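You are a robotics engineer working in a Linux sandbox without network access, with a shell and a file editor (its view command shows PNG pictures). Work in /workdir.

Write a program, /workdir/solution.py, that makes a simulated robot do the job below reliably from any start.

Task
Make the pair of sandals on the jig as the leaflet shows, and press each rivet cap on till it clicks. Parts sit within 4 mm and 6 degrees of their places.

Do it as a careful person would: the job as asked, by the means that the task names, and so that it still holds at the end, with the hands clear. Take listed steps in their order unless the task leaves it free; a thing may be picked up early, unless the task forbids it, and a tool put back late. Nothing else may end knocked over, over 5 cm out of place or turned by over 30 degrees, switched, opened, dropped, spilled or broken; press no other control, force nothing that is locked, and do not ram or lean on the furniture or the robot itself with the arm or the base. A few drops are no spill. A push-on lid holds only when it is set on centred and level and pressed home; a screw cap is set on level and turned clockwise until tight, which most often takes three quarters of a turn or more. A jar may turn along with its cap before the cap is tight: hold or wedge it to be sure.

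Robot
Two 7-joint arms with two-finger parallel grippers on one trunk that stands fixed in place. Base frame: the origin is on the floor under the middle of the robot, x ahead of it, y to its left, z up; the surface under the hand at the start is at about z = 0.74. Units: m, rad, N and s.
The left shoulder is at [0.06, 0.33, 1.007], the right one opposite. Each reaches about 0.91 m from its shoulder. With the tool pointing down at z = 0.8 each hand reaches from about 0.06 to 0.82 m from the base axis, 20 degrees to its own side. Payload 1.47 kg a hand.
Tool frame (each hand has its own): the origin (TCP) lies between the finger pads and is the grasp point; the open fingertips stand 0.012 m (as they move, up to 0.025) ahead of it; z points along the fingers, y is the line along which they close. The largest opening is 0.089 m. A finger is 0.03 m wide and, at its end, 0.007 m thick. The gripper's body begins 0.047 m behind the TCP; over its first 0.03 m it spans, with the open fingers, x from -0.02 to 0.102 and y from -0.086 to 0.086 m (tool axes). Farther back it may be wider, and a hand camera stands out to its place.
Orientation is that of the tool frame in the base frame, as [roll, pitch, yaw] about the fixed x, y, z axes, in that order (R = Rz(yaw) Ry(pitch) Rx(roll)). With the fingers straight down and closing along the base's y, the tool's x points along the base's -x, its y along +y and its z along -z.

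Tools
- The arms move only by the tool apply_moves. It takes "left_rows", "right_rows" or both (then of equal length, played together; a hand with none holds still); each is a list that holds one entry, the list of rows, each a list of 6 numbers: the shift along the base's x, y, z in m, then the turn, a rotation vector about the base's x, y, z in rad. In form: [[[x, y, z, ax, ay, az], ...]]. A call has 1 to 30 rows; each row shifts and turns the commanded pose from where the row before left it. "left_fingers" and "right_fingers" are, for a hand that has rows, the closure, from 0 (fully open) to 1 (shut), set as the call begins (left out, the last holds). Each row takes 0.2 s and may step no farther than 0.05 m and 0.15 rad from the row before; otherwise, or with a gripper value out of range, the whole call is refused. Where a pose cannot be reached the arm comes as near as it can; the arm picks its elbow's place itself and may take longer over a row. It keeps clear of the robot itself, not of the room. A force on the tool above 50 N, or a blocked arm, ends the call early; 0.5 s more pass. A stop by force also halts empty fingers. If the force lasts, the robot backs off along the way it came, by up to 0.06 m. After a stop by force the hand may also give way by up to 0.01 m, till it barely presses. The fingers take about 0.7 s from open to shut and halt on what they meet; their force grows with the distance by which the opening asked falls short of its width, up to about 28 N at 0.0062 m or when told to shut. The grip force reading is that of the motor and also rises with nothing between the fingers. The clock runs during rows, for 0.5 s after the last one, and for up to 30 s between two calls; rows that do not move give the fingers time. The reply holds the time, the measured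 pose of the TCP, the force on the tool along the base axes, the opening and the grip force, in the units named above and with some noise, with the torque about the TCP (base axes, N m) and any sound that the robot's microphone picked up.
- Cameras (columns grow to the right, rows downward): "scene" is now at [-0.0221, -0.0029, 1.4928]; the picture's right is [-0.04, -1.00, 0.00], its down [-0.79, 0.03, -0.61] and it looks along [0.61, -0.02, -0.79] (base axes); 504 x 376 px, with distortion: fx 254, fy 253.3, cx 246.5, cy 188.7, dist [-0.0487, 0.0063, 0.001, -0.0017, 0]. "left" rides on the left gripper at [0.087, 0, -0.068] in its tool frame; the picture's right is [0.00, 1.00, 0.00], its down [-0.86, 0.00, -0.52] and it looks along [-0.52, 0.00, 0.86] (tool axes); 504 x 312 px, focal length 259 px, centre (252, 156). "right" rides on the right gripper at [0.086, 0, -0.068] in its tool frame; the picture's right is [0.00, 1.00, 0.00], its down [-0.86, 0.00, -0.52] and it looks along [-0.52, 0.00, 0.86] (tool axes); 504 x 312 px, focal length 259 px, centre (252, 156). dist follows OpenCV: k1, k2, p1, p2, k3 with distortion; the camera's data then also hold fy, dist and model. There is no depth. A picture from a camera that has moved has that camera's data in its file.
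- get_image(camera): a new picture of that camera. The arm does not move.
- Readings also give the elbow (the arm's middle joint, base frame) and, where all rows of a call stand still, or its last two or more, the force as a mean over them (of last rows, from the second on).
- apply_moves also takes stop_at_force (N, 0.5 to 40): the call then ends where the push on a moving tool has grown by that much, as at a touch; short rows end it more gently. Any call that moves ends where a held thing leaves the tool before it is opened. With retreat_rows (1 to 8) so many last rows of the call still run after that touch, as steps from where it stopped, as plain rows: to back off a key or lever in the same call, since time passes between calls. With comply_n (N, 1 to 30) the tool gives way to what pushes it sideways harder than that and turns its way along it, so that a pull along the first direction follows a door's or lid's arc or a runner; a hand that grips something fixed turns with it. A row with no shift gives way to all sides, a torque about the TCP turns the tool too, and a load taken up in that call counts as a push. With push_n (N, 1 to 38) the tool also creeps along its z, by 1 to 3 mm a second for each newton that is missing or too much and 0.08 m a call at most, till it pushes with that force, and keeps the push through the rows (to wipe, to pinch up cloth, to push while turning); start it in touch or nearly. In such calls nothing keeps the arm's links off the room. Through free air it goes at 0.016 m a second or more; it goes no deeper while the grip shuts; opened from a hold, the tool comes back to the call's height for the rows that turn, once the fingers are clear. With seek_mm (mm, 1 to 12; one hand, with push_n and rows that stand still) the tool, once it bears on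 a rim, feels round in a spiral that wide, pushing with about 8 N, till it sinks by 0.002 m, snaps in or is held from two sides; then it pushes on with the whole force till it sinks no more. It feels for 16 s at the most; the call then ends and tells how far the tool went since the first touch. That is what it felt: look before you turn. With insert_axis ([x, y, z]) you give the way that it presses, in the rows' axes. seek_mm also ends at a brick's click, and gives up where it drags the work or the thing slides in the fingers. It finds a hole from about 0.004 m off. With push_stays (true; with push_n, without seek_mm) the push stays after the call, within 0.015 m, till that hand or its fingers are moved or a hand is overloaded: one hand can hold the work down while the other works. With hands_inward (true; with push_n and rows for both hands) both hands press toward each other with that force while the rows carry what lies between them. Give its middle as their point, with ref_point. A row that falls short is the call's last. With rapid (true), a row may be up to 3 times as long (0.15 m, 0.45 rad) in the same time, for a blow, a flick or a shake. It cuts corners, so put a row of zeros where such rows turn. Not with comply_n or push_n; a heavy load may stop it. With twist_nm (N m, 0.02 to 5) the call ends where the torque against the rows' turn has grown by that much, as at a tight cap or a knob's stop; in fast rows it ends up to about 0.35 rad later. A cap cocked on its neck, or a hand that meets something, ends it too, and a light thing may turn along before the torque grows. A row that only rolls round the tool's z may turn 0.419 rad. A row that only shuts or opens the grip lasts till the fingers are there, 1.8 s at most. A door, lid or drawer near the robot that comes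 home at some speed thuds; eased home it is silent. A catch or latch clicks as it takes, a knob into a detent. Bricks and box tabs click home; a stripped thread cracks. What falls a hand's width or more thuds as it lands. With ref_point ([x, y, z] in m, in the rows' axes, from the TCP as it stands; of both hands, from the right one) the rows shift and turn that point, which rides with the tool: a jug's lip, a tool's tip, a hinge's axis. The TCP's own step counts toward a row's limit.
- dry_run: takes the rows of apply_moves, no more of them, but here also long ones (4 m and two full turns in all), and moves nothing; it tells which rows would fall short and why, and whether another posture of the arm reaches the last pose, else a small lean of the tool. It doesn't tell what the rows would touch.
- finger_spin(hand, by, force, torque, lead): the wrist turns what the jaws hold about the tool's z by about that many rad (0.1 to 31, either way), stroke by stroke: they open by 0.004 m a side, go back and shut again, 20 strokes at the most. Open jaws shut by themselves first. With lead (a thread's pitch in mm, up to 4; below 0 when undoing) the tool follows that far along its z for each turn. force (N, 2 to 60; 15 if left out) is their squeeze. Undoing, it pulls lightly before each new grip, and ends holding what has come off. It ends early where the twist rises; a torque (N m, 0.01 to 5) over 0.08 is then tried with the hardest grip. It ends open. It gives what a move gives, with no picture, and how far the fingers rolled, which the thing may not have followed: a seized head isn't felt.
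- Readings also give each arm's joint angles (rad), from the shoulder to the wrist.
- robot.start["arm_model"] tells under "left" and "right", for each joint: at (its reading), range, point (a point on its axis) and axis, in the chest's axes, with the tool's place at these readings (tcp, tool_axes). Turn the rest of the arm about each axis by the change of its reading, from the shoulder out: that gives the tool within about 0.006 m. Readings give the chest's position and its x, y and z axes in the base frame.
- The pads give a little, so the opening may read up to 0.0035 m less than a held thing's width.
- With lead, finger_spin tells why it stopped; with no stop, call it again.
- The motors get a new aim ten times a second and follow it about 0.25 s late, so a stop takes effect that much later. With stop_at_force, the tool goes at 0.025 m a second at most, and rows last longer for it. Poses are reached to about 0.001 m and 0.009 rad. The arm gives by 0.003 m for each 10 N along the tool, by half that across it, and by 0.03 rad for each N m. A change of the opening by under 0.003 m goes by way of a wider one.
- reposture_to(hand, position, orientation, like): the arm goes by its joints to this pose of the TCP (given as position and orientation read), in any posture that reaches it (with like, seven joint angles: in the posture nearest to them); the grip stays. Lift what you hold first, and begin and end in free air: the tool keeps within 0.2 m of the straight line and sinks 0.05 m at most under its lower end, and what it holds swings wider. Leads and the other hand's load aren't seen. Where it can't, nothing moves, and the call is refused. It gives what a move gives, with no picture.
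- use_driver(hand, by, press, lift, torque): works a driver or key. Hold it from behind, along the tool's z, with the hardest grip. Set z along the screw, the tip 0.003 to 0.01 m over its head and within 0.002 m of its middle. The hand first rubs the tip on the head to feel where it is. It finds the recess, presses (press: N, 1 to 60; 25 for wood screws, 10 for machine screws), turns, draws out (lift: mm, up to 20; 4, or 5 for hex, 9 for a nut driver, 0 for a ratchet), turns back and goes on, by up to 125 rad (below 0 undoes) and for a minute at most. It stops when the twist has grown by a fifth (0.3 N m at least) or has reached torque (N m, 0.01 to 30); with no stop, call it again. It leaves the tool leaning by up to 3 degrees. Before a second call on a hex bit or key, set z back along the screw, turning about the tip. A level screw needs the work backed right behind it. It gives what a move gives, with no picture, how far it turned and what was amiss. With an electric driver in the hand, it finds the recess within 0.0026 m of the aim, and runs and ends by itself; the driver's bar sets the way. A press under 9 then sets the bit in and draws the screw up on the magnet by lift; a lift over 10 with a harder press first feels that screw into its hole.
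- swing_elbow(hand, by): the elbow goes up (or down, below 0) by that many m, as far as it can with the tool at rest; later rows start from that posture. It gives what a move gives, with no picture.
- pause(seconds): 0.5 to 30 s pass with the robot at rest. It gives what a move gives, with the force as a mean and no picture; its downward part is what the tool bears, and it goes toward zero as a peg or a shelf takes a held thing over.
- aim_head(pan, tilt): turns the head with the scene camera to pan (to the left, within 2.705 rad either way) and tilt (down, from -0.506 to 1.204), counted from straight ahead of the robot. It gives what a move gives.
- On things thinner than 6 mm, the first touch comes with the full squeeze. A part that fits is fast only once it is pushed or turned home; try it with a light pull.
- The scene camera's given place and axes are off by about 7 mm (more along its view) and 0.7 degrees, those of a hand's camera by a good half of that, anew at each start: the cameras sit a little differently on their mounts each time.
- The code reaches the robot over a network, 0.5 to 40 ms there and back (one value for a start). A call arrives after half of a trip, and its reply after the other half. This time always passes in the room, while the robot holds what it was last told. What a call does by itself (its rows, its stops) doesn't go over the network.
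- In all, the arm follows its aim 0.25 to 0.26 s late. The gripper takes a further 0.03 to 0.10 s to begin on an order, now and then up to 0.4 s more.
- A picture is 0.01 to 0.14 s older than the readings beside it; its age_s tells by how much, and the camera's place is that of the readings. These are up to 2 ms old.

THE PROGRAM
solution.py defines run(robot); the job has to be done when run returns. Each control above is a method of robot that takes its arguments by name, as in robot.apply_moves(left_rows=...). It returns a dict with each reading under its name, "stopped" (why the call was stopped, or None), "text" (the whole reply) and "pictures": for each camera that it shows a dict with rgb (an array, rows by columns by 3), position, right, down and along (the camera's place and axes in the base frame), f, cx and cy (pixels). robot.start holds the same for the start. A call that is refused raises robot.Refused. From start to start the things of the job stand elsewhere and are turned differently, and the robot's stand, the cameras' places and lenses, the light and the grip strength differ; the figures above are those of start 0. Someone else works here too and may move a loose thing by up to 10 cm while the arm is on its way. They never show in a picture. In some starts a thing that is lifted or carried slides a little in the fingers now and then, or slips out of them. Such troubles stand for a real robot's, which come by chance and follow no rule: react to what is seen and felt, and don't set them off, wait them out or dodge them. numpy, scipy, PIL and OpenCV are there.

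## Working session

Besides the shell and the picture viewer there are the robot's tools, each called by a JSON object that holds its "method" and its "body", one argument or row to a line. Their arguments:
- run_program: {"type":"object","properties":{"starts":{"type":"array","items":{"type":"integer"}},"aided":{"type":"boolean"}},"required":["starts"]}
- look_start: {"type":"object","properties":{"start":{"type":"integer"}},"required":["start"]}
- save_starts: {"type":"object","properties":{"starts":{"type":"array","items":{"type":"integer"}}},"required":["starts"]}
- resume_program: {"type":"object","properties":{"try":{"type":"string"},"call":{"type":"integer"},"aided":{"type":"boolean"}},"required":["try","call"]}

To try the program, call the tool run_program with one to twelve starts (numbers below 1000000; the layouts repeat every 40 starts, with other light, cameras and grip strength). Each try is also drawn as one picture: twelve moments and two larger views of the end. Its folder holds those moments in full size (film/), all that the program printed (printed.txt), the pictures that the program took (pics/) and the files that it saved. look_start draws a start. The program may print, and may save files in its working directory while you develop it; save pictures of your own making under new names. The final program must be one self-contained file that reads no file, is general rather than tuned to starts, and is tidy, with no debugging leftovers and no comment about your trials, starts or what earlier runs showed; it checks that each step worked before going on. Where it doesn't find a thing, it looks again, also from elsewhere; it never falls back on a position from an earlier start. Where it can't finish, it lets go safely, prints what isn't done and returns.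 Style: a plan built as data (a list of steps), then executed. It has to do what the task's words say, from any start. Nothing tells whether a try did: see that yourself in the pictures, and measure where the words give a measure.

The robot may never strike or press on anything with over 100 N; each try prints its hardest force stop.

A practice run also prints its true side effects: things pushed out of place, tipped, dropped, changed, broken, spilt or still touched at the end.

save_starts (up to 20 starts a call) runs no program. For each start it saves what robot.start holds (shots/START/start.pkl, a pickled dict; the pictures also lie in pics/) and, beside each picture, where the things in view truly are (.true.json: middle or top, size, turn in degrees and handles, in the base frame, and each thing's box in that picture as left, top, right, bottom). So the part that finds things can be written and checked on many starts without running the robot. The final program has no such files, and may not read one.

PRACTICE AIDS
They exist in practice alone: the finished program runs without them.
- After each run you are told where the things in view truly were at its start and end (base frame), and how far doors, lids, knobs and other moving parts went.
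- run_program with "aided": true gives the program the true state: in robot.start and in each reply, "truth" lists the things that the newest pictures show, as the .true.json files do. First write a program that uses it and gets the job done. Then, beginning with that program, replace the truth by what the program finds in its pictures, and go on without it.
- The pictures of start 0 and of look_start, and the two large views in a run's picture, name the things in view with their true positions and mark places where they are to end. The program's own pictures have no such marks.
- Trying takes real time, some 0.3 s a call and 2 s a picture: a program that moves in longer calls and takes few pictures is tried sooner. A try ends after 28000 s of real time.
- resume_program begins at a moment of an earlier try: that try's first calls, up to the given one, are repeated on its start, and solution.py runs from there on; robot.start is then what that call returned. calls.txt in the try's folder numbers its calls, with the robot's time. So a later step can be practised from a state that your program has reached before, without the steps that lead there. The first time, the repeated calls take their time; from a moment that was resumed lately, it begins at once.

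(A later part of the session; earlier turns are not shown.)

```bash
cd /workdir && ls && wc -l src/*.py solution.py && cat src/job.py
```

```text
L
S
build.py
pics
runs
shots
solution.py
src
src_ctx3
src_ctx8
start0
tmp
   259 src/arm.py
   133 src/devtail.py
   276 src/find.py
   124 src/grip.py
   655 src/job.py
    57 src/job0.py
    22 src/job1.py
   136 src/kin.py
   134 src/parts.py
   275 src/see.py
  1991 solution.py
  4062 total
from grip import *
from contextlib import suppress
from itertools import dropwhile
from scipy.ndimage import maximum_filter1d
from scipy.spatial import cKDTree

# ---------------------------------------------------------------- the work

# For each sort of part: how far it sinks onto its seat, and how far above the seat it may stop.
ENTRY = {"sole": (POCKET_DEPTH, 0.0012), "footbed": (POST_TOP - SOLE_HEIGHT, 0.003),
         "strap": (POST_TOP - SOLE_HEIGHT - BED_HEIGHT, 0.0032), "cap": (0.005, 0.0028)}
CAP_SEAT, CAP_LEAD = 0.0292, 0.0009  # the height of a seated cap; how far beyond the post a held one is aimed
# Where to try again after a miss, in the tool's x and y; the camera judges x less well.
TRIALS = 0.001 * np.array([[0, 0], [0, 0], [-1.3, 0], [1.3, 0], [0, 1.2], [0, -1.2], [-2.4, 0], [2.4, 0]])
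POURING = 1.15  # the slope at which a cap slides off a footbed
ATTEMPTS = 12


class Move:
    """Which hand takes a thing, how, and where the tool then goes: to the seat or to a free spot."""

    def __init__(self, hand, thing, grasp, goal, to_seat):
        self.hand, self.thing, self.grasp, self.goal, self.to_seat = hand, thing, grasp, goal, to_seat


class Job:
    def __init__(self, robot):
        self.rig = Rig(robot)
        self.hands = self.rig.hands
        self.loose, self.built = [], {}
        self.sandals = {side: Pose([0, sign * POCKET_Y, -POCKET_DEPTH]) for side, sign in SIDES.items()}
        self.jigs, self.held, self.surveys, self.setbacks = {}, None, 0, 0
        self.suspects = []  # the sandals on which a dropped cap may lie, the likelier first

    # ------------------------------------------------------------ getting to know the bench

    def locate_jig(self):
        height = 0.74 + BOARD_HEIGHT + JIG_HEIGHT
        jig = find_jig(View(self.rig.robot.start["pictures"]["scene"]), height)
        for pan, tilt in ((0.0, 0.9), (0.3, 0.8), (-0.3, 1.0)):
            if jig is None:
                for hand in self.hands.values():
                    hand.go(Pose([0.4, SIDES[hand.side] * 0.36, 1.05], hand.aim.R))
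                self.rig.call("aim_head", pan=pan, tilt=tilt)
                jig = find_jig(self.rig.picture("scene"), height)
        if jig is None:
            raise Trouble("the jig is nowhere to be seen")
        self.rig.jig = Pose(np.r_[jig.p[:2], height], about_z(jig.yaw))

    def calibrate(self, side):
        """Learn a hand camera's colours and mounting from views of the jig, and the jig's height by touch."""
        hand, sign, views = self.hands[side], SIDES[side], []
        hand.other.park()
        for yaw, lean, distance, aside in ((np.pi / 2, 0.4, 0.2, 0.06), (np.pi, 0.0, 0.25, -0.07),
                                           (-np.pi / 2, 0.1, 0.25, 0.07), (0.3, -0.15, 0.2, -0.06)):
            target = self.rig.jig.p + about_z(sign * yaw) @ [0, sign * aside, 0]
            views += hand.look_from([viewpoint(target, distance, sign * yaw, lean - less) for less in (0, 0.2, 0.4)])
        hand.gains = white_balance(views, self.rig.jig)
        _, seen, share = calibrate([view.balance(hand.gains).correct(np.zeros(7)) for view in views], self.rig.jig, 0.02)
        if share < 0.7:
            raise Trouble(f"the {side} camera does not make out the jig")
        above = Pose(seen([-0.09, 0, tip_depth(0) + 0.006]), attitude(sign * np.pi / 2))
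        hand.fly(above.raised(0.02))
        hand.move(above, opening=0.0, rest=3)
        touched = hand.move(above.raised(-0.012), pace=0.001, stop_at_force=2.5)["stopped"]
        height = hand.pose.p[2] - tip_depth(0)
        hand.move(hand.overhead(above), opening=FULL_OPENING)
        if not touched or abs(height - seen.p[2]) > 0.004:
            raise Trouble(f"the {side} hand does not feel the jig where it sees it")
        hand.mount, self.jigs[side], share = calibrate(views, Pose(np.r_[seen.p[:2], height], seen.R), 2e-5)
        self.rig.jig = self.jigs[side]
        log("calibrated", side, np.round(hand.mount * 1e3, 1), np.round(self.rig.jig.p, 4), round(self.rig.jig.yaw, 4), round(share, 2))

    def survey(self, kinds=tuple(SHAPES)):
        """Look over the table for loose parts; each survey looks from somewhere else than the last."""
        found, jig = [], self.rig.jig
        inward, yaw = ((0.0, 0.0), (0.1, 0.4), (0.05, -0.4))[self.surveys % 3]
        self.surveys += 1
        for hand in self.hands.values():
            hand.rise()
        for hand in sorted(self.hands.values(), key=lambda hand: abs(hand.pose.p[1])):
            sign, views = SIDES[hand.side], []
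            hand.other.park()
            for x, y, lean in ((0.0, 0.245, 0.35), (-0.11, 0.31, 0.2), (-0.11, 0.15, 0.2)):
                place = jig([x, sign * (y - inward), 0.235])
                views += hand.look_from([Pose(place, attitude(np.pi + sign * yaw, lean + more)) for more in (0, -0.2, 0.2)])
            for kind in sorted(kinds, key=lambda kind: kind == "cap"):
                for lead in views[-1:] if kind.split()[-1] in ("sole", "footbed") else views[::-1]:
                    group = [view for view in views if view is not lead] + [lead]
                    found += self.loose_in(kind, group, jig([0, sign * 0.22, 0]), 0.32, found)
        found = [Thing("cap", Pose(thing.middle), thing.score) if thing.sort == "cap" else thing for thing in found]
        self.loose = distinct([thing for thing in self.loose if thing.kind not in kinds] + found)
        log("survey", [(t.kind, round(t.score, 2), np.round(t.middle, 3).tolist(), int(np.degrees(t.pose.tilt))) for t in self.loose])

    def loose_in(self, kind, views, around, reach, found=()):
        """The parts of a kind in the views, without those that are built in, and without posts taken for caps."""
        known = [thing for thing in [*found, *self.built.values()] if thing.kind == kind]
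        things = find(kind, views, self.rig.jig, around, reach, known)
        if kind == "cap":
            soles = [thing for thing in [*self.built.values(), *self.loose, *found] if thing.sort == "sole"]
            posts = [views[-1].project(sole.pose(np.c_[POSTS, np.full(4, z)])) for sole in soles for z in (0.018, 0.028)]
            things = [cap for cap in things if all(
                np.linalg.norm(pixels - views[-1].project(cap.pose.p), axis=1).min() * np.linalg.norm(
                    cap.pose.p - views[-1].eye.p) / views[-1].focal[0] > 0.007 for pixels in posts)]
        return [thing for thing in things if not any(thing.same_as(part) for part in self.built.values())]

    def obstacles(self, but=None):
        """Points on everything that stands on the table."""
        board = np.array([[BOARD_X[0], BOARD_SIDE], [BOARD_X[0], -BOARD_SIDE],
                          [BOARD_X[1], -BOARD_SIDE], [BOARD_X[1], BOARD_SIDE]])
        rim = resample(board, 0.004)[0]
        fixed = self.rig.jig(np.r_[JIG.points, np.c_[rim, np.full(len(rim), -JIG_HEIGHT)]])
        return np.concatenate([fixed] + [thing.cloud for thing in [*self.loose, *self.built.values()] if thing is not but])

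    # ------------------------------------------------------------ choosing a move

    def seats(self, kind, side, post, jig):
        """The poses in which a part sits right on a sandal."""
        sandal, sort = jig @ self.sandals[side], kind.split()[-1]
        if sort == "cap":
            return [sandal @ Pose([*POSTS[post], CAP_SEAT], about_z(-np.sign(POSTS[post, 1]) * np.pi / 2))]
        if sort == "strap":
            place = [STRAPS[kind.split()[0]][3], 0, SOLE_HEIGHT + BED_HEIGHT]
            return [sandal @ Pose(place, about_z(yaw)) for yaw in (0, np.pi)]
        return [sandal.raised(SOLE_HEIGHT if sort == "footbed" else 0)]

    def takings(self, thing, to_seat):
        """The ways to take a thing that are clear of its neighbours, as (cost, hand, grasp), the cheapest first."""
        cloud, ways = self.obstacles(thing), []
        for grasp in grasps(thing):
            room = hand_room(grasp.tool, grasp.opening, grasp.width, cloud)
            for hand in self.hands.values() if room > -0.0005 and (grasp.use == "fit" or not to_seat) else ():
                step = hand.aim.step_to(grasp.tool)
                near = np.linalg.norm(step[:3]) < 0.2
                cost = grasp.cost + 2 * ramp(room, 0.004, 0) + (0.5 * np.linalg.norm(step[3:]) if near else 1.6)
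                if np.linalg.norm((grasp.tool.p - hand.chain.points[0])[:2]) < 0.8:
                    ways.append((cost, hand, grasp))
        return sorted(ways, key=lambda way: way[0])

    def cheapest(self, thing, to_seat, goals, most_effort=np.inf):
        """The easiest move of a thing; goals(hand, grasp) gives the cost and the tool pose at its far end."""
        best, least = None, np.inf
        for cost, hand, grasp in self.takings(thing, to_seat):
            if cost < least:
                effort = hand.effort(grasp.tool)
                cost += effort if effort < most_effort else np.inf
            if cost < least:
                more, goal = goals(hand, grasp)
                more += 0.1 * np.linalg.norm(turn_of(goal.R @ grasp.tool.R.T)) if goal else 0
                if cost + more < least:
                    best, least = Move(hand, thing, grasp, goal, to_seat), cost + more
        return best

    def choose(self, thing, seats):
        """Straight to a seat if a hand can do that, else to a free spot from which one can."""
        known = {}

        def at_seat(hand, grasp):
            tools = [seat @ grasp.hold.inv() for seat in seats]
            key = (hand.side, *np.round(tools[0].p, 2), *np.round(tools[0].R[:, 0], 2))
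            if key not in known:
                known[key] = [hand.effort(tool, tool.raised(0.04)) for tool in tools]
            return min(zip(known[key], tools), key=lambda way: way[0])

        def at_spot(hand, grasp):
            key = (hand.side, *np.round(grasp.hold.p, 3), *np.round(grasp.hold.R[2], 1))
            if key not in known:
                known[key] = self.free_spot(hand, thing, grasp, seats[0].p if seats else thing.middle)
            return known[key]

        for most_effort in (4.0, np.inf):
            direct = self.cheapest(thing, True, at_seat, most_effort) if seats and is_upright(thing) else None
            move = direct or self.cheapest(thing, False, at_spot, most_effort)
            if move:
                return move

    def free_spot(self, hand, thing, grasp, seat):
        """The cost and the tool pose of setting a held thing down on the board, handy for going on to its seat."""
        jig, cloud = self.rig.jig, self.obstacles(thing)
        skin, ways = grasp.hold(np.r_[thing.shape.corners, thing.shape.corners * [1, 0.3, 1]]), []
        shoulders = sorted((each.chain.points[0, :2] for each in self.hands.values()), key=lambda p: np.linalg.norm(p - seat[:2]))
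        shoulders = shoulders if np.linalg.norm(shoulders[1] - seat[:2]) < 0.7 else shoulders[:1]
        standing, lying = cKDTree(cloud[:, :2]), at_rest(grasp.tool @ grasp.hold)
        for yaw in np.radians(np.arange(0, 360, 30)):
            R = attitude(yaw, TIPPING_LEAN) if grasp.use == "tip" else about_z(yaw) @ lying.R @ grasp.hold.R.T
            body = skin @ R.T
            for x, y in product((-0.16, -0.11, -0.04, 0.0, 0.04), np.arange(-0.32, 0.33, 0.04)):
                place = jig([x, y, -JIG_HEIGHT])
                tool = Pose(place - np.r_[body[:, :2].mean(0), body[:, 2].min()], R)
                apart = standing.query(tool(skin)[::3, :2])[0].min()
                handy = any(0.29 < np.linalg.norm(place[:2] - shoulder) < 0.62 for shoulder in shoulders)
                if not on_jig(jig, place) and apart > 0.018 and handy:
                    cost = 2 * np.linalg.norm(place - thing.middle) + 2 * ramp(apart, 0.05, 0.018)
                    ways.append((cost + abs(wrap(yaw)) * (grasp.use != "tip"), tool))
        best = (np.inf, None)
        clear = (way for way in sorted(ways, key=lambda way: way[0]) if hand_room(way[1], grasp.opening, grasp.width, cloud) > 0.004)
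        for count, (cost, tool) in enumerate(clear):
            if cost > best[0] or count > (60 if best[1] else 200):
                break
            best = min(best, (cost + hand.effort(tool), tool), key=lambda way: way[0])
        return best

    # ------------------------------------------------------------ handling

    def hover(self, move):
        """Over the grasp, with the fingertips above the thing."""
        tips = move.grasp.tool([[x, 0, tip_depth(move.grasp.opening)] for x in (-FINGER_HALF, FINGER_HALF)])
        return move.grasp.tool.raised(move.thing.cloud[:, 2].max() + 0.02 - tips[:, 2].min())

    def overlook(self, thing, move):
        """A view of a thing from as nearly straight above as a hand can give, if possible by the one that takes it."""
        cloud, ways = self.obstacles(), []
        nearest = {"cap": 0.15, "strap": 0.17}.get(thing.sort, 0.24)
        for hand, yaw, lean, more in product(self.hands.values(), np.radians(np.arange(0, 360, 30)),
                                             (0.45, 0.25, 0.05), (0, 0.04, 0.08)):
            pose = viewpoint(thing.middle, nearest + more, yaw, lean).shifted(about_z(yaw) @ [0.13 * (0.45 - lean), 0, 0])
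            cost = 2 * (0.45 - lean) + 15 * more + 3 * np.linalg.norm((thing.middle - hand.chain.points[0])[:2])
            if move:
                cost += 4 * (hand is not move.hand) + 0.3 * np.linalg.norm(turn_of(pose.R @ move.grasp.tool.R.T))
            ways.append((cost, hand, pose))
        least, best = np.inf, None
        for cost, hand, pose in sorted(ways, key=lambda way: way[0]):
            if cost < least and hand_room(pose, FULL_OPENING, FULL_OPENING, cloud) > 0.012 and (
                    pose.p[2] > self.rig.jig.p[2] + 0.02):
                cost += hand.effort(pose)
                least, best = (cost, (hand, pose)) if cost < least else (least, best)
        if best is None:
            raise Trouble(f"no hand can look at the {thing.kind}")
        hand, pose = best
        hand.other.park(pose)
        hand.fly(pose, opening=FULL_OPENING)
        return hand.look()

    def approach(self, thing, seats):
        """Look at a thing from above and from over its grasp till both views agree; it may be moved meanwhile."""
        top, confirmed = None, False
        for _ in range(10):
            move = self.choose(thing, seats)
            if top is None:
                top = self.overlook(thing, move)
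                thing, confirmed = self.find_again(thing, [top])
                continue
            if move is None:
                raise Trouble(f"no hand can take the {thing.kind} where it lies")
            step = move.hand.aim.step_to(self.hover(move))
< truncated lines 271-390 >
...g_in(held.look(), hand))
            seat = min(seats, key=lambda seat: np.linalg.norm(hand.aim.step_to(seat @ held.pose.inv())))
            ready = (seat @ held.pose.inv()).raised(ENTRY[held.sort][0] + 0.004)
            step = hand.aim.step_to(ready)
            hand.go(Pose(np.r_[ready.p[:2], max(ready.p[2], hand.aim.p[2])], ready.R), ready, pace=0.02)
            if np.linalg.norm(step * [1, 1, 0.3, 0.1, 0.1, 0.1]) < 0.003:
                break
        return seat

    def insert(self, side, post):
        """Lower the held part onto its seat, a cap till it clicks. Where it stops short, lift it and try close by."""
        held, hand = self.held, self.held.hand
        (depth, allowance), is_cap = ENTRY[held.sort], held.sort == "cap"
        self.rig.sounds.clear()
        for trial in TRIALS - [CAP_LEAD * is_cap, 0]:
            seat = self.line_up(side, post)
            goal = Pose(seat.p - hand.pose.R @ (held.pose.p - np.r_[trial, 0]), hand.aim.R)
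            hand.go(goal.raised(depth + 0.002))
            hand.move(goal.raised(-0.003), pace=0.0015, stop_at_force=3 if is_cap else 4)
            held.check()
            log("   inserted", trial * 1e3, np.round(seat.step_to(hand.pose @ held.pose) * 1e3, 1))
            if self.press_home(goal.p[2] + allowance) if is_cap else hand.pose.p[2] < goal.p[2] + allowance:
                return seat
            held.check()
            hand.move(hand.aim.raised(goal.p[2] + depth + 0.005 - hand.aim.p[2]), pace=0.01)
        raise Trouble(f"the {held.kind} does not go onto its seat")

    def press_home(self, height):
        """Press the held cap on; while the tool is above this height, only gently. Tells whether it has clicked."""
        hand = self.held.hand
        if hand.pose.p[2] > height and not self.rig.clicked():
            hand.bear_down(8)
        for force in (14, 22):
            if hand.pose.p[2] < height and not self.rig.clicked():
                hand.move(hand.aim.raised(-0.015), pace=0.001, stop_at_force=force)
        log("   pressed", round((hand.pose.p[2] - height) * 1e3 + 2.8, 1), self.rig.sounds)
        return self.rig.clicked()

    def jig_in(self, view, hand):
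        """The jig as this view shows it, which takes out most of what the arm's readings are off by."""
        jig = self.jigs[hand.side]
        for part in self.built.values():
            view.hide_shape(part.shape, part.pose)
        seen, share = fit_pose([view], JIG, jig, np.r_[4e-4, 4e-4, 5e-5, 1e-4, 1e-4, 0.002], (3, 2))
        log("   jig", np.round(jig.step_to(seen) * 1e3, 1), round(share, 2))
        return seen if share > 0.6 else jig

    def release(self, seat, side):
        """Let go of the held part. Unless it has clicked, look whether it sits right; if not, it is loose again."""
        hand, kind = self.held.hand, self.held.kind
        self.let_go()
        if kind == "cap":
            return Thing(kind, seat)
        self.loose.append(Thing(kind, seat))
        hand.go(hand.aim.raised(0.02), opening=FULL_OPENING)
        view = hand.look()
        thing = fitted(kind, [view], seat, (4, 3, 2, 2))
        off = (thing.pose(thing.shape.corners) - seat(thing.shape.corners))[:, 2].max()
        log("   check", kind, round(thing.score, 2), np.round(seat.step_to(thing.pose) * 1e3, 1), "high %.1f" % (off * 1e3), round(agreement(thing, view), 2))
        if agreement(thing, view) < 0.5 or np.linalg.norm(thing.pose.p - seat.p) > 0.004 or (
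                off > (0.003 if thing.sort == "sole" else 0.005)):
            raise Trouble(f"the {kind} does not sit right")
        if thing.sort == "sole":
            found = self.jig_in(view, hand).inv() @ thing.pose
            self.sandals[side] = Pose(np.r_[found.p[:2], -POCKET_DEPTH], about_z(found.yaw))
            log("   sandal", np.round(found.p * 1e3, 1), round(found.yaw, 4))
        self.loose.pop()
        return thing

    # ------------------------------------------------------------ the steps

    def take_stock(self, kind):
        """The loose parts of a kind; where some are missing, after another look over the table."""
        on_hand = sum(thing.kind == kind for thing in [*self.loose, *self.built.values()])
        if on_hand < sum(step[2:3] == (kind,) for step in plan()):
            self.survey((kind,))
        return [thing for thing in self.loose if thing.kind == kind]

    def next_up(self, kind, side):
        """The loose thing to take next: one of this kind, or where all are hemmed in, what stands in the way."""
        def rank(thing):
            failures = sum(np.linalg.norm((pose.p - thing.middle)[:2]) < 0.05 for _, pose in self.rig.shunned)
            in_the_way = on_jig(self.rig.jig, thing.middle) != (kind == "cap")  # a cap there can wait till last
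            return not in_the_way, failures, -SIDES[side] * thing.middle[1]

        things = sorted((thing for thing in self.loose if thing.kind == kind), key=rank)
        if not things:
            raise Trouble(f"no {kind} is to be seen")
        hemmed = cKDTree(things[0].cloud)
        neighbours = sorted((hemmed.query(other.cloud)[0].min(), index) for index, other in enumerate(self.loose))
        things += [self.loose[index] for gap, index in neighbours if gap < 0.04]
        return next((thing for thing in things if self.takings(thing, False)), things[0])

    def fit(self, kind, side, post=None):
        """One step of the leaflet: a part goes onto a sandal, if need be by way of a free spot."""
        things = self.take_stock(kind)
        if kind == "cap" and self.suspects and self.setbacks % 3 == 2 and all(
                on_jig(self.rig.jig, cap.middle) for cap in things):
            self.free_cap(things)
        for _ in range(5):
            thing = self.next_up(kind, side)
            move = self.approach(thing, self.seats(kind, side, post, self.rig.jig) if thing.kind == kind else [])
            log("move", move.hand.side, thing.kind, "seat" if move.to_seat else "aside", np.round(move.goal.p, 3))
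            self.take(move)
            if move.to_seat:
                self.carry(move.goal)
                self.built[kind, side, post] = self.release(self.insert(side, post), side)
                return
            self.put_aside(move)
        raise Trouble(f"the {kind} cannot be taken so that it fits")

    # ------------------------------------------------------------ setbacks

    def free_cap(self, caps):
        """A dropped cap can end under a strap or close against a sandal, out of the fingers' reach.

        The sandal is lifted out: to tip the cap off it, or to wait on the board while the cap is fetched.
        """
        jig = self.rig.jig
        side = max(SIDES, key=lambda side: SIDES[side] * jig.inv()(caps[0].middle)[1]) if caps else self.suspects[0]
        self.suspects.sort(key=side.__eq__)
        sole = self.built[f"{side} sole", side, None]
        seats = self.seats(sole.kind, side, None, jig)

        def toe_down(tool, grasp, angle):
            toe = tool @ grasp.hold @ Pose([OUTLINE[:, 0].max(), 0, 0])
            return (toe @ Pose(R=turn([0, angle, 0])) @ toe.inv() @ tool).raised(0.012)

        def over_board(hand, grasp):
            sign = SIDES[hand.side]
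            tools = [jig @ Pose([-0.04, sign * 0.265, -JIG_HEIGHT], about_z(-sign * yaw)) @ grasp.hold.inv()
                     for yaw in np.radians(np.arange(0, 181, 45))]
            return min(((hand.effort(tool) + hand.effort(toe_down(tool, grasp, POURING)), tool) for tool in tools),
                       key=lambda way: way[0])

        move = self.lift_sandal(self.cheapest(sole, True, over_board))
        if caps and caps[0].middle[2] < jig.p[2] + 0.012:
            self.set_down(move.goal)
            self.note_sandal(side, self.loose.pop().pose)
            carry_out(self, "take the cap off the jig", Job.clear_jig)
            self.lift_sandal(self.choose(sole, seats))
        else:
            way = [toe_down(move.goal, move.grasp, angle) for angle in np.linspace(0, POURING, 18)]
            move.hand.move(*way, rest=6)
            move.hand.go(*way[::-2], way[0].raised(0.03))
            self.carry(move.grasp.tool)
        self.note_sandal(side, self.insert(side, None))
        self.let_go()
        self.survey(("cap",))

    def lift_sandal(self, move):
        """Take a sandal by its heel, where it was last put, and bring it over the move's goal."""
        if move is None:
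            raise Trouble("no hand can lift the sandal")
        move.hand.other.park(move.grasp.tool, move.goal)
        move.hand.fly(self.hover(move), opening=move.grasp.opening)
        self.loose.append(move.thing)
        move.to_seat = False  # the footbed hides the sole from the camera
        self.take(move)
        self.carry(move.goal)
        return move

    def note_sandal(self, side, pose):
        """All that is built on a sole has moved with it."""
        by = pose @ self.built[f"{side} sole", side, None].pose.inv()
        for (_, its_side, _), part in self.built.items():
            part.pose = by @ part.pose if its_side == side else part.pose

    def clear_jig(self):
        for cap in self.take_stock("cap"):
            if on_jig(self.rig.jig, cap.middle):
                move = self.approach(cap, [])
                self.take(move)
                self.put_aside(move)

    def empty_hand(self, hand):
        """A cap that slips can get caught in the fingers' links. Open them close over the middle of the board."""
        cloud, jig = self.obstacles(), self.rig.jig
        spots = [Pose(jig([x, SIDES[hand.side] * y, tip_depth(0) - JIG_HEIGHT + 0.015]), attitude(yaw))
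                 for x, y, yaw in product((-0.03, 0.03, -0.09), (0.25, 0.2, 0.3), (np.pi, np.pi / 2, -np.pi / 2))]
        spot = min(spots, key=lambda spot: hand.effort(spot) + np.linalg.norm(hand.aim.step_to(spot)[3:]) + 10 * ramp(
            hand_room(spot, FULL_OPENING, 0, cloud), 0.03, 0) + 10 * np.linalg.norm(spot.p - spots[0].p))
        hand.other.park(spot)
        hand.fly(spot)
        for opening in np.linspace(0, FULL_OPENING, 5)[1:]:
            hand.send([STILL] * 2, opening=opening)

    def recover(self):
        """Put back what is still held, note where a dropped thing fell, and get both hands up."""
        held = self.held
        if self.rig.heading and (not held or held.is_there()):
            self.rig.shunned.append(self.rig.heading)
        if held and held.is_there():
            with suppress(Trouble):
                self.carry(held.move.grasp.tool)
                self.set_down(held.move.grasp.tool)
        if self.held and held.is_there():
            with suppress(Trouble):
                self.set_down(held.hand.aim, depth=0.2)
        lost, self.held = self.held, None
        if lost and lost.kind == "cap":
            self.suspects = sorted(SIDES, key=lambda side: -SIDES[side] * self.rig.jig.inv()(lost.hand.pose.p)[1])
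            self.empty_hand(lost.hand)
        elif lost:
            back = (lost.move.grasp.tool.p - lost.hand.pose.p) * [1, 1, 0]
            back *= min(1, 0.09 / max(np.linalg.norm(back), 0.01))  # a slip is noticed a moment late
            fallen = Thing(lost.kind, at_rest(lost.hand.pose @ lost.pose).shifted(back))
            self.loose.append(Thing(lost.kind, fallen.pose.raised(
                floor_under(self.rig.jig, fallen.middle) - fallen.cloud[:, 2].min())))
        for hand in self.hands.values() if self.rig.jig else ():
            hand.rise()

    def withdraw(self):
        if self.rig.jig:
            for hand in sorted(self.hands.values(), key=lambda hand: SIDES[hand.side] * hand.pose.p[1]):
                hand.park()


def at_rest(pose):
    """The pose with the axis that is nearest to upright set upright."""
    axis = max(np.r_[pose.R.T, -pose.R.T], key=lambda axis: axis[2])
    return Pose(pose.p, turn(unit(np.cross(axis, UP)) * np.arccos(min(axis[2], 1))) @ pose.R)


class Held:
    """A part in a hand, with its pose in the tool's axes."""

    def __init__(self, move, pose):
        self.move, self.hand, self.kind, self.sort, self.pose = move, move.hand, move.thing.kind, move.thing.sort, pose
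        self.measured = False

    def is_there(self):
        return self.hand.opening > 0.6 * self.move.grasp.width

    def check(self):
        if not self.is_there():
            raise Trouble(f"the {self.kind} slipped out of the fingers")

    def look(self):
        """Measure how the part sits in the fingers. Gives the view, with the part marked as hiding what is behind."""
        self.check()
        view, shape = self.hand.look(), SHAPES[self.kind]
        spread = np.array([7e-4, 3e-4, 0.0015, 0.003, 0.02, 0.003] if self.kind == "cap" else
                          [0.003, 5e-4, 0.002, 0.02, 0.05, 0.02])
        pose, share = fit_pose([view], shape, self.pose, spread, (6, 4, 3, 2, 2), [view.tool])
        if share < 0.75 and self.kind != "cap":
            wide = fit_pose([view], shape, self.pose, spread * [3, 2, 2, 2, 2, 4], (20, 12, 6, 4, 3, 2, 2), [view.tool])
            pose, share = wide if wide[1] > share + 0.1 else (pose, share)
        log("   held", self.kind, round(share, 2), np.round(self.pose.step_to(pose) * 1e3, 1), np.round(pose.p * 1e3, 1))
        if share > (0.8 if self.kind == "cap" else 0.5):
            self.pose = pose
        self.measured = share > 0.5
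        view.hide_shape(shape, view.tool @ self.pose)
        return view


def plan():
    """The steps in their order, each as its name, its action and that action's arguments."""
    steps = [("find the jig", Job.locate_jig)]
    steps += [(f"set up the {side} camera", Job.calibrate, side) for side in ("right", "left")]
    steps += [("look over the parts", Job.survey)]
    for part in ("{} sole", "{} footbed", "red strap", "brown strap"):
        steps += [(f"{part.format(side)} on the {side} sandal", Job.fit, part.format(side), side) for side in SIDES]
    steps += [(f"cap {post + 1} of the {side} sandal", Job.fit, "cap", side, post)
              for side in SIDES for post in range(len(POSTS))]
    return steps + [("take the hands away", Job.withdraw)]


def carry_out(job, name, action, *arguments):
    """Try a step till it has worked, putting things in order after each setback. Tells whether it has."""
    job.rig.shunned, job.rig.berth = [], 0.0
    log("==", name, _mark(job, name))
    for job.setbacks in range(ATTEMPTS):
        try:
            action(job, *arguments)
            return True
        except Trouble as trouble:
            print(f"{name}: {trouble}")
            log("TROUBLE", trouble)
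        with suppress(Trouble):
            job.recover()
    return False


def run(robot):
    job = Job(robot)
    left_over = list(dropwhile(lambda step: carry_out(job, *step), plan()))
    if left_over:
        with suppress(Trouble):
            job.withdraw()
    print("Not done: " + "; ".join(step[0] for step in left_over) if left_over else "Both sandals are made.")
```

```bash
cd /workdir && sed -n 268,395p src/job.py
```

```text
        self.loose.remove(thing)
        if seen is None:
            raise Trouble(f"the {thing.kind} is no longer where it was")
        if seen.sort == "cap":
            seen = with_open_end_found(seen, views if confirmed else views[-1:])
            rise = floor_under(self.rig.jig, seen.middle) + cap_lift(seen) - seen.middle[2]
            seen.pose = seen.pose.raised(rise if abs(rise) < 0.007 else 0)
        self.loose.append(seen)
        log("   seen", seen.kind, round(seen.score, 2), np.round(seen.middle, 4), "tilt", int(np.degrees(seen.pose.tilt)), "confirmed" if confirmed else "", both and [round(agreement(both, v), 2) for v in views])
        return seen, confirmed

    def take(self, move):
        hand, grasp = move.hand, move.grasp
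        hand.go(self.hover(move), opening=grasp.opening)
        hand.go(self.hover(move).raised(-0.01))
        for _ in range(2):
            blocked = hand.move(grasp.tool, pace=0.005, stop_at_force=6, rest=1)["stopped"]
            if blocked or np.linalg.norm(hand.pose.p - grasp.tool.p) < 0.0015:
                break
            hand.aim = hand.pose
        if blocked and hand.pose.p[2] > grasp.tool.p[2] + 0.002:
            raise Trouble(f"the fingers met something on their way down to the {move.thing.kind}")
        hand.send([STILL] * 4, opening=0.0)
        if abs(hand.opening - grasp.width) > (0.0045 if grasp.use == "shift" else min(0.004, 0.14 * grasp.width)):
            hand.send([STILL] * 3, opening=grasp.opening)
            raise Trouble(f"the fingers did not close on the {move.thing.kind} as they should")
        self.loose.remove(move.thing)
        place = (hand.pose.inv() @ grasp.tool @ grasp.hold).p
        self.held = Held(move, Pose([place[0], grasp.hold.p[1], place[2]], grasp.hold.R))
        hand.go(grasp.tool.raised(0.02), pace=0.01)
        self.held.look()
        if move.to_seat and not self.held.measured:
            raise Trouble(f"the {self.held.kind} does not sit in the fingers as it should")

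    def carry(self, goal):
        """Bring the held thing over a pose, in a straight line and no higher than it has to go."""
        hand, start = self.held.hand, self.held.hand.aim
        q, cost = hand.clear_postures(goal.raised(0.04))
        if not len(q):
            raise Trouble(f"the {hand.side} hand cannot bring the {self.held.kind} there")
        end = q[(cost + 0.08 * np.abs(q - hand.joints).sum(1)).argmin()]
        across = hand.chain.forward(np.linspace(hand.joints, end, 24))[3][:, :, 1]
        sweep = np.diff(np.unwrap(np.arctan2(across[:, 1], across[:, 0]))).sum()
        rest = turn_of(about_z(-sweep) @ goal.R @ start.R.T)
        strides, turns = np.linalg.norm(goal.p - start.p) / 0.025, abs(sweep) / 0.12
        tips = box_corners((-FINGER_HALF, FINGER_HALF), (-0.035, 0.035), (tip_depth(hand.opening),))
        skin = np.r_[self.held.pose(SHAPES[self.held.kind].corners), tips]
        outline = np.r_[skin, hand.chain.HAND_BALLS[:, :3]]
        sizes = np.r_[np.zeros(len(skin)), hand.chain.HAND_BALLS[:, 3]]
        for delay in (0.2, 0.0, 0.5, 0.8):  # the turn begins once the thing is away from the table's edge and the rack
            shares = np.r_[np.linspace(0, delay, int(np.ceil(delay * strides)), endpoint=False),
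                           np.linspace(delay, 1, int(max((1 - delay) * strides, turns)) + 2)]
            path = [Pose(start.p + share * (goal.p - start.p), about_z(sweep * turned) @ turn(rest * turned) @ start.R)
                    for share, turned in zip(shares, ramp(shares, delay, 1))]
            if min(self.rig.room_left(pose.raised(0.05)(outline), sizes) for pose in path[1:]) > 0.005:
                break
        cloud, heights = self.obstacles(), []
        for pose in path:
            near = cKDTree(pose(skin)[:, :2]).query(cloud[:, :2], distance_upper_bound=0.04)[0] < 1
            level = max(cloud[near, 2].max(initial=0) + 0.014, self.rig.jig.p[2] + 0.022)
            heights.append(level - (skin @ pose.R.T)[:, 2].min())
        heights = maximum_filter1d(heights, 3)
        path = [Pose(np.r_[pose.p[:2], height], pose.R) for pose, height in zip(path, heights)]
        hand.move(*path, rest=1)
        self.held.check()
        if np.linalg.norm(hand.pose.step_to(path[-1])) > 0.02 or hand.chain.strain(hand.joints[None])[0] > cost.min() + 1.5:
            hand.fly(path[-1])

    def set_down(self, goal, depth=0.012):
        """Lower the held thing till it touches, and let go."""
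        hand = self.held.hand
        hand.go(goal.raised(0.008))
        hand.move(goal.raised(-depth), pace=0.0015, stop_at_force=2.5)
        self.held.check()
        self.loose.append(Thing(self.held.kind, at_rest(hand.pose @ self.held.pose)))
        self.let_go()

    def let_go(self):
        hand, self.held = self.held.hand, None
        hand.send([STILL] * 3, opening=min(hand.opening + 0.012, FULL_OPENING))
        hand.move(hand.aim.shifted(0.015 * (UP - hand.aim.R[:, 2])), pace=0.015)

    def put_aside(self, move):
        """Set the held thing down on a free spot; one that did not stand right is tipped over on the way."""
        held = self.held
        if move.grasp.use == "tip":
            held.hand.fly(move.goal.raised(0.05))
        else:
            self.carry(move.goal)
        held.look()
        lowest = (move.goal @ held.pose)(SHAPES[held.kind].corners)[:, 2].min()
        self.set_down(move.goal.raised(self.rig.jig.p[2] - JIG_HEIGHT - lowest))

    def line_up(self, side, post):
        """Bring the held part just over its seat, looking at both on the way down. Gives the seat."""
        held, hand = self.held, self.held.hand
        for _ in range(4):
            seats = self.seats(held.kind, side, post, self.jig_in(held.look(), hand))
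            seat = min(seats, key=lambda seat: np.linalg.norm(hand.aim.step_to(seat @ held.pose.inv())))
            ready = (seat @ held.pose.inv()).raised(ENTRY[held.sort][0] + 0.004)
            step = hand.aim.step_to(ready)
            hand.go(Pose(np.r_[ready.p[:2], max(ready.p[2], hand.aim.p[2])], ready.R), ready, pace=0.02)
            if np.linalg.norm(step * [1, 1, 0.3, 0.1, 0.1, 0.1]) < 0.003:
                break
        return seat

    def insert(self, side, post):
        """Lower the held part onto its seat, a cap till it clicks. Where it stops short, lift it and try close by."""
        held, hand = self.held, self.held.hand
        (depth, allowance), is_cap = ENTRY[held.sort], held.sort == "cap"
        self.rig.sounds.clear()
        for trial in TRIALS - [CAP_LEAD * is_cap, 0]:
            seat = self.line_up(side, post)
            goal = Pose(seat.p - hand.pose.R @ (held.pose.p - np.r_[trial, 0]), hand.aim.R)
            hand.go(goal.raised(depth + 0.002))
            hand.move(goal.raised(-0.003), pace=0.0015, stop_at_force=3 if is_cap else 4)
            held.check()
            log("   inserted", trial * 1e3, np.round(seat.step_to(hand.pose @ held.pose) * 1e3, 1))
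            if self.press_home(goal.p[2] + allowance) if is_cap else hand.pose.p[2] < goal.p[2] + allowance:
                return seat
            held.check()
            hand.move(hand.aim.raised(goal.p[2] + depth + 0.005 - hand.aim.p[2]), pace=0.01)
        raise Trouble(f"the {held.kind} does not go onto its seat")

    def press_home(self, height):
        """Press the held cap on; while the tool is above this height, only gently. Tells whether it has clicked."""
        hand = self.held.hand
        if hand.pose.p[2] > height and not self.rig.clicked():
```

```bash
cd /workdir && cat build.py src/devtail.py && ls runs | tail -40 && cat S L
```

```text
import re, sys
job = sys.argv[1] if len(sys.argv) > 1 else 'job'
dev = len(sys.argv) > 2 and sys.argv[2] == 'dev'
names = ['kin', 'see', 'parts', 'find', 'arm'] + job.split(',')
out, imports = [], []
for n in names:
    s = open(f'/workdir/src/{n}.py').read()
    s = re.sub(r'^from (kin|see|parts|find|arm|job\w*|bench|grip) import \*\n', '', s, flags=re.M)
    for m in re.findall(r'^(?:import|from) .*\n', s, flags=re.M):
        if m not in imports: imports.append(m)
    s = re.sub(r'^(?:import|from) .*\n', '', s, flags=re.M)
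    if not dev:
        s = re.sub(r'^ *log\(.*\n', '', s, flags=re.M)
    out.append(s.strip('\n'))
its = sorted({n.strip() for i in imports if i.startswith('from itertools') for n in i.split('import')[1].split(',')})
imports = [i for i in imports if not i.startswith('from itertools')] + ['from itertools import ' + ', '.join(its) + '\n']
std = sorted(i for i in imports if not re.search('cv2|numpy|scipy', i))
lib = sorted((i for i in imports if re.search('cv2|numpy|scipy', i)), key=lambda i: (i.startswith('from'), i))
try: head = open('/workdir/src/head.txt').read()
except FileNotFoundError: head = ''
text = head + ''.join(std) + ('\n' if std else '') + ''.join(lib) + '\n' + '\n\n\n'.join(out) + '\n'
if dev:
    text += open('/workdir/src/devtail.py').read()
    opts = dict(a.split('=', 1) for a in sys.argv[3:])
    if 'pre' in opts: text += f"_PRE = {opts['pre']!r}\n"
    if 'until' in opts: text += f"_UNTIL = {opts['until']}\n"
    if 'tip' in opts: text += '_TIP = True\n'
    if 'run' in opts:
        import base64
        k = int(opts['step'])
        call = int(re.search(rf'\(step {k}, call (\d+)', open(f"/workdir/runs/{opts['run']}/log.txt").read())[1])
        text += f"_RESUME = ({k}, {call}, {base64.b64encode(open(f'/workdir/runs/' + opts['run'] + f'/state{k:02d}.pkl', 'rb').read())!r})\n"
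        print('resume', opts['run'], 'call', call)
open('/workdir/solution.py', 'w').write(text)
compile(text, 'solution.py', 'exec')
print(len(text.splitlines()), 'lines')


# ---- development only
import pickle, time
_LOG = open("log.txt", "w")
_N = [0]


def log(*a):
    print(*a, file=_LOG, flush=True)


def _picture(self, camera):
    r = self.robot.get_image(camera=camera)
    _C[0] += 1
    pic = dict(r["pictures"][camera])
    h = self.hands.get(camera)
    pickle.dump((pic, {k: v for k, v in self.readings.items() if k not in ("pictures", "arm_model")}, r.get("truth"),
                 (h.mount, h.gains) if h else None, (self.jig.p, self.jig.R) if self.jig else None), open(f"v{_N[0]:03d}.pkl", "wb"))
    log(f"   [pic v{_N[0]:03d} {camera}]")
    _N[0] += 1
    return View(pic)


_call = Rig.call
_C = [0]


def _logged(self, control, **a):
    _C[0] += 1
    try:
        r = _call(self, control, **a)
    except Trouble as e:
        log("   REFUSED", control, a.get("hand"), np.round(a.get("position", 0), 3), np.round(a.get("orientation", 0), 2), np.round(a.get("like", 0), 1), str(e)[25:90])
        raise
    s = a.get("hand") or ("left" if "left_rows" in a else "right")
    h = self.hands[s]
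    extra = {k: v for k, v in r.items() if k not in self.robot.start and k != "truth" and "mean force" not in k and "allow" not in k}
    opts = {k: (round(v, 3) if isinstance(v, float) else v) for k, v in a.items() if "rows" not in k and k not in ("hand", "position", "orientation", "like")}
    log(f"   t{r['time']:.1f} {control[:5]} {s[0]} n{len(a.get(s + '_rows', [[]])[0])} p{np.round(h.pose.p, 4)} w{h.opening:.4f} f{h.reading('wrist_force')} q{np.round(h.joints, 1)}", opts or "", r["stopped"] or "", extra or "")
    return r


Rig.picture, Rig.call = _picture, _logged
np.set_printoptions(suppress=True, linewidth=200)
_RESUME, _UNTIL = None, None
_plan, _Job = plan, Job


def _mark(job, name):
    robot, readings = job.rig.robot, job.rig.readings
    job.rig.robot, job.rig.readings = None, {k: v for k, v in readings.items() if k not in ("pictures", "truth", "text")}
    index = ([step[0] for step in _plan()] + [name]).index(name) if isinstance(name, str) else name
    import io
    class P(pickle.Pickler):
        def persistent_id(self, o):
            if isinstance(o, Shape):
                return [k for k, v in SHAPES.items() if v is o][0]
            if isinstance(o, type) and o.__name__ in globals() and o.__module__ == Pose.__module__:
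                return "class " + o.__name__
    with open(f"state{index:02d}.pkl", "wb") as f:
        P(f).dump(job)
    job.rig.robot, job.rig.readings = robot, readings
    return f"(step {index}, call {_C[0]}, cpu {time.process_time():.0f})"


def _restore(data, robot):
    import io
    class U(pickle.Unpickler):
        def persistent_load(self, pid):
            return (_Job if pid == "class Job" else globals()[pid[6:]]) if pid.startswith("class ") else SHAPES[pid]
    job = U(io.BytesIO(data)).load()
    job.rig.robot, job.rig.readings = robot, robot.start or job.rig.readings
    return job


def _patch(job):
    job.rig.__dict__.setdefault("shunned", []); job.rig.__dict__.setdefault("heading", None); job.rig.__dict__.setdefault("berth", 0.0); job.__dict__.setdefault("suspects", []); job.__dict__.setdefault("setbacks", 0)


_recover, _T = Job.recover, [50]


def _recover_logged(job):
    log("   state", _T[0], _mark(job, _T[0]).replace("step", "at"))
    _T[0] += 1
    _recover(job)


Job.recover = _recover_logged


def _tip(job):
    """dev: only set upright what lies near the front edge"""
    front = lambda t: job.rig.jig.inv()(t.middle)[0] < -0.2
    done = []
    while True:
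        todo = [t for t in job.loose if ((t.sort == "cap" and front(t)) or not is_upright(t)) and not any(np.linalg.norm(t.middle - p) < 0.012 for p in done)]
        if not todo: return
        thing = todo[0]
        for _ in range(4):
            move = job.approach(thing, job.seats(thing.kind, "left" if thing.middle[1] > 0 else "right", 0, job.rig.jig))
            log("move", move.hand.side, thing.kind, "seat" if move.to_seat else "aside", np.round(move.goal.p, 3))
            if move.to_seat:
                done.append(move.thing.middle)
                break
            job.take(move)
            job.put_aside(move)
            thing = job.loose[-1]


_TIP, _PRE = False, ""


def run(robot):
    global _plan
    job = Job(robot)
    steps = plan()
    if _TIP:
        steps = steps[:4] + [("tip", _tip)]
        _plan = lambda: steps
    if _RESUME:
        import base64
        _C[0] = _RESUME[1]
        job = _restore(base64.b64decode(_RESUME[2]), robot)
        _patch(job)
    exec(_PRE)
    left_over = list(dropwhile(lambda step: carry_out(job, *step), steps[_RESUME[0] if _RESUME else 0:_UNTIL]))
    if left_over:
        with suppress(Trouble):
            job.withdraw()
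    log("END", [step[0] for step in left_over][:1], job.rig.readings["time"], f"cpu {time.process_time():.0f}")
    print("Not done: " + left_over[0][0] if left_over else "Both sandals are made.")
030_start78
030_start79
031_start75
032_start65
033_start65
034_start41
034_start42
034_start44
034_start45
034_start47
034_start48
034_start53
034_start55
034_start75
034_start79
035_start57
035_start58
035_start61
035_start63
035_start64
035_start66
035_start67
035_start69
035_start70
035_start71
035_start74
035_start76
036_start57
037_start103
037_start77
037_start80
037_start83
037_start86
037_start89
037_start90
037_start91
037_start92
037_start94
037_start96
037_start99
#!/bin/bash
# summary of runs: S prefix
for d in /workdir/runs/$1*; do echo "--- $(basename $d) $(tail -1 $d/log.txt | cut -c1-80)"; awk '/^==/{s=$0; sub(/\(step /,"(",s); sub(/, cpu.*/,")",s)} /TROUBLE|aside|leant|sought|tips|REFUSED/{l=$0; if(l~/leant/){sub(/.*the (right|left)/,"leant:",l)}; if(l~/REFUSED/){r++} else print "  " substr(s,4) " | " substr(l,1,110)} /inserted/{n++} END{print "  inserts " n ", refusals " r+0}' $d/log.txt; done
#!/bin/bash
# short view of a run's log: L run [pattern to drop]
grep -v '^   t[0-9]\|pic v' /workdir/runs/$1*/log.txt | grep -v "${2:-zzzz}" | cut -c1-${W:-170}
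```

```bash
cd /workdir && ./S 034_start47 | uniq | head -30; python3 build.py grip,job dev run=034_start47 step=19 "pre=job.suspects=['left','right']; job.setbacks=0"
```

```text
--- 034_start47 END ['cap 4 of the right sandal'] 1087.0 cpu 144
  cap 1 of the left sandal (12, call 272) | move left cap aside [0.489 0.31  0.773]
  cap 1 of the left sandal (12, call 272) | move left cap aside [0.488 0.309 0.772]
  cap 2 of the left sandal (13, call 344) | TROUBLE the cap slipped out of the fingers
  cap 3 of the right sandal (18, call 588) |    sought [ 0.8 -1.4  0.9 -6.9 -2.2  4.7] []
  cap 4 of the right sandal (19, call 634) | TROUBLE no cap is to be seen
  inserts 17, refusals 0
resume 034_start47 call 634
1993 lines
```

{"method": "resume_program", "body": {
  "try": "034_start47",
  "call": 634
}}

```text
start 47: the program ran to its end; ended at 969 s after 48 calls; force stops 0; side effects: none; picture: runs/038_start47/film.png
truly, at the start (base frame, m): left-foot sandal sole middle [0.6, 0.26, 0.764], turned -90.0 degrees; left-foot cork footbed middle [0.572, 0.45, 0.754], turned -33.0 degrees; red toe strap middle [0.407, 0.359, 0.76], turned -179.0 degrees; brown instep strap middle [0.394, 0.456, 0.769], turned -30.0 degrees; right-foot sandal sole middle [0.6, -0.15, 0.764], turned -90.0 degrees; right-foot cork footbed middle [0.651, -0.327, 0.754], turned -176.0 degrees; red toe strap middle [0.385, -0.301, 0.76], turned 54.0 degrees; brown instep strap middle [0.391, -0.133, 0.769], turned -120.0 degrees; rivet cap middle [0.381, -0.026, 0.745], turned -85.0 degrees; rivet cap middle [0.439, -0.058, 0.754], turned -7.0 degrees; rivet cap middle [0.358, 0.241, 0.745], turned -155.0 degrees; rivet cap middle [0.365, 0.051, 0.745], turned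 104.0 degrees; rivet cap middle [0.407, 0.172, 0.754], turned 66.0 degrees; rivet cap middle [0.538, -0.233, 0.754], turned -23.0 degrees; rivet cap middle [0.375, 0.291, 0.745], turned 118.0 degrees; rivet cap middle [0.405, 0.208, 0.754], turned 127.0 degrees
truly, at the end (base frame, m): left-foot sandal sole middle [0.59, 0.117, 0.78], turned -90.0 degrees; left-foot cork footbed middle [0.589, 0.116, 0.782], turned -91.0 degrees; red toe strap middle [0.634, 0.116, 0.801], turned 90.0 degrees; brown instep strap middle [0.56, 0.118, 0.81], turned -90.0 degrees; right-foot sandal sole middle [0.591, -0.008, 0.78], turned -90.0 degrees; right-foot cork footbed middle [0.591, -0.008, 0.782], turned -90.0 degrees; red toe strap middle [0.634, -0.007, 0.801], turned 91.0 degrees; brown instep strap middle [0.561, -0.008, 0.81], turned -90.0 degrees; rivet cap middle [0.56, 0.03, 0.796], turned -158.0 degrees; rivet cap middle [0.634, -0.051, 0.795], turned -11.0 degrees; rivet cap middle [0.56, -0.046, 0.795], turned -48.0 degrees; rivet cap middle [0.559, 0.079, 0.795], turned 106.0 degrees; rivet cap middle [0.56, 0.155, 0.795], turned 154.0 degrees; rivet cap middle [0.634, 0.035, 0.795], turned -1.0 degrees
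Both sandals are made.
```

```bash
cd /workdir && ./L 038 | head -60
```

```text
== cap 4 of the right sandal (step 19, call 634, cpu 2)
survey [('cap', 0.7, [0.602, 0.096, 0.792], 0)]
      bore [-0.01  0.    1.  ] [array([], dtype=float64), array([-0.47])]
   seen cap 0.87 [0.603  0.0951 0.7919] tilt 0  None
      bore [-0.  0.  1.] [array([], dtype=float64), array([-0.47, -0.02])]
   seen cap 0.86 [0.6028 0.0953 0.7913] tilt 0 confirmed [0.96, 0.98]
move right cap seat [ 0.56  -0.053  0.819]
   held cap 1.0 [-0.1 -0.1  0.1  0.   1.6 -0. ] [-7.3 -0.1 24. ]
   held cap 0.92 [ 0.1 -0.   0.2  0.  -0.1  0. ] [-7.2 -0.1 24.2]
   jig [ 0.3  0.1 -0.  -0.   0.   0.6] 0.98
   held cap 0.96 [-0.  -0.1 -0.1 -0.  -0.1  0. ] [-7.2 -0.2 24.1]
   jig [ 0.2 -0.3 -0.   0.   0.  -0.1] 1.0
   inserted [-0.9  0. ] [ 0.4 -0.5  1.2 -1.8 -3.9  1.8]
   pressed 0.0 ['snap']
== take the hands away (step 20, call 679, cpu 9)
END [] 969.4 cpu 9
```

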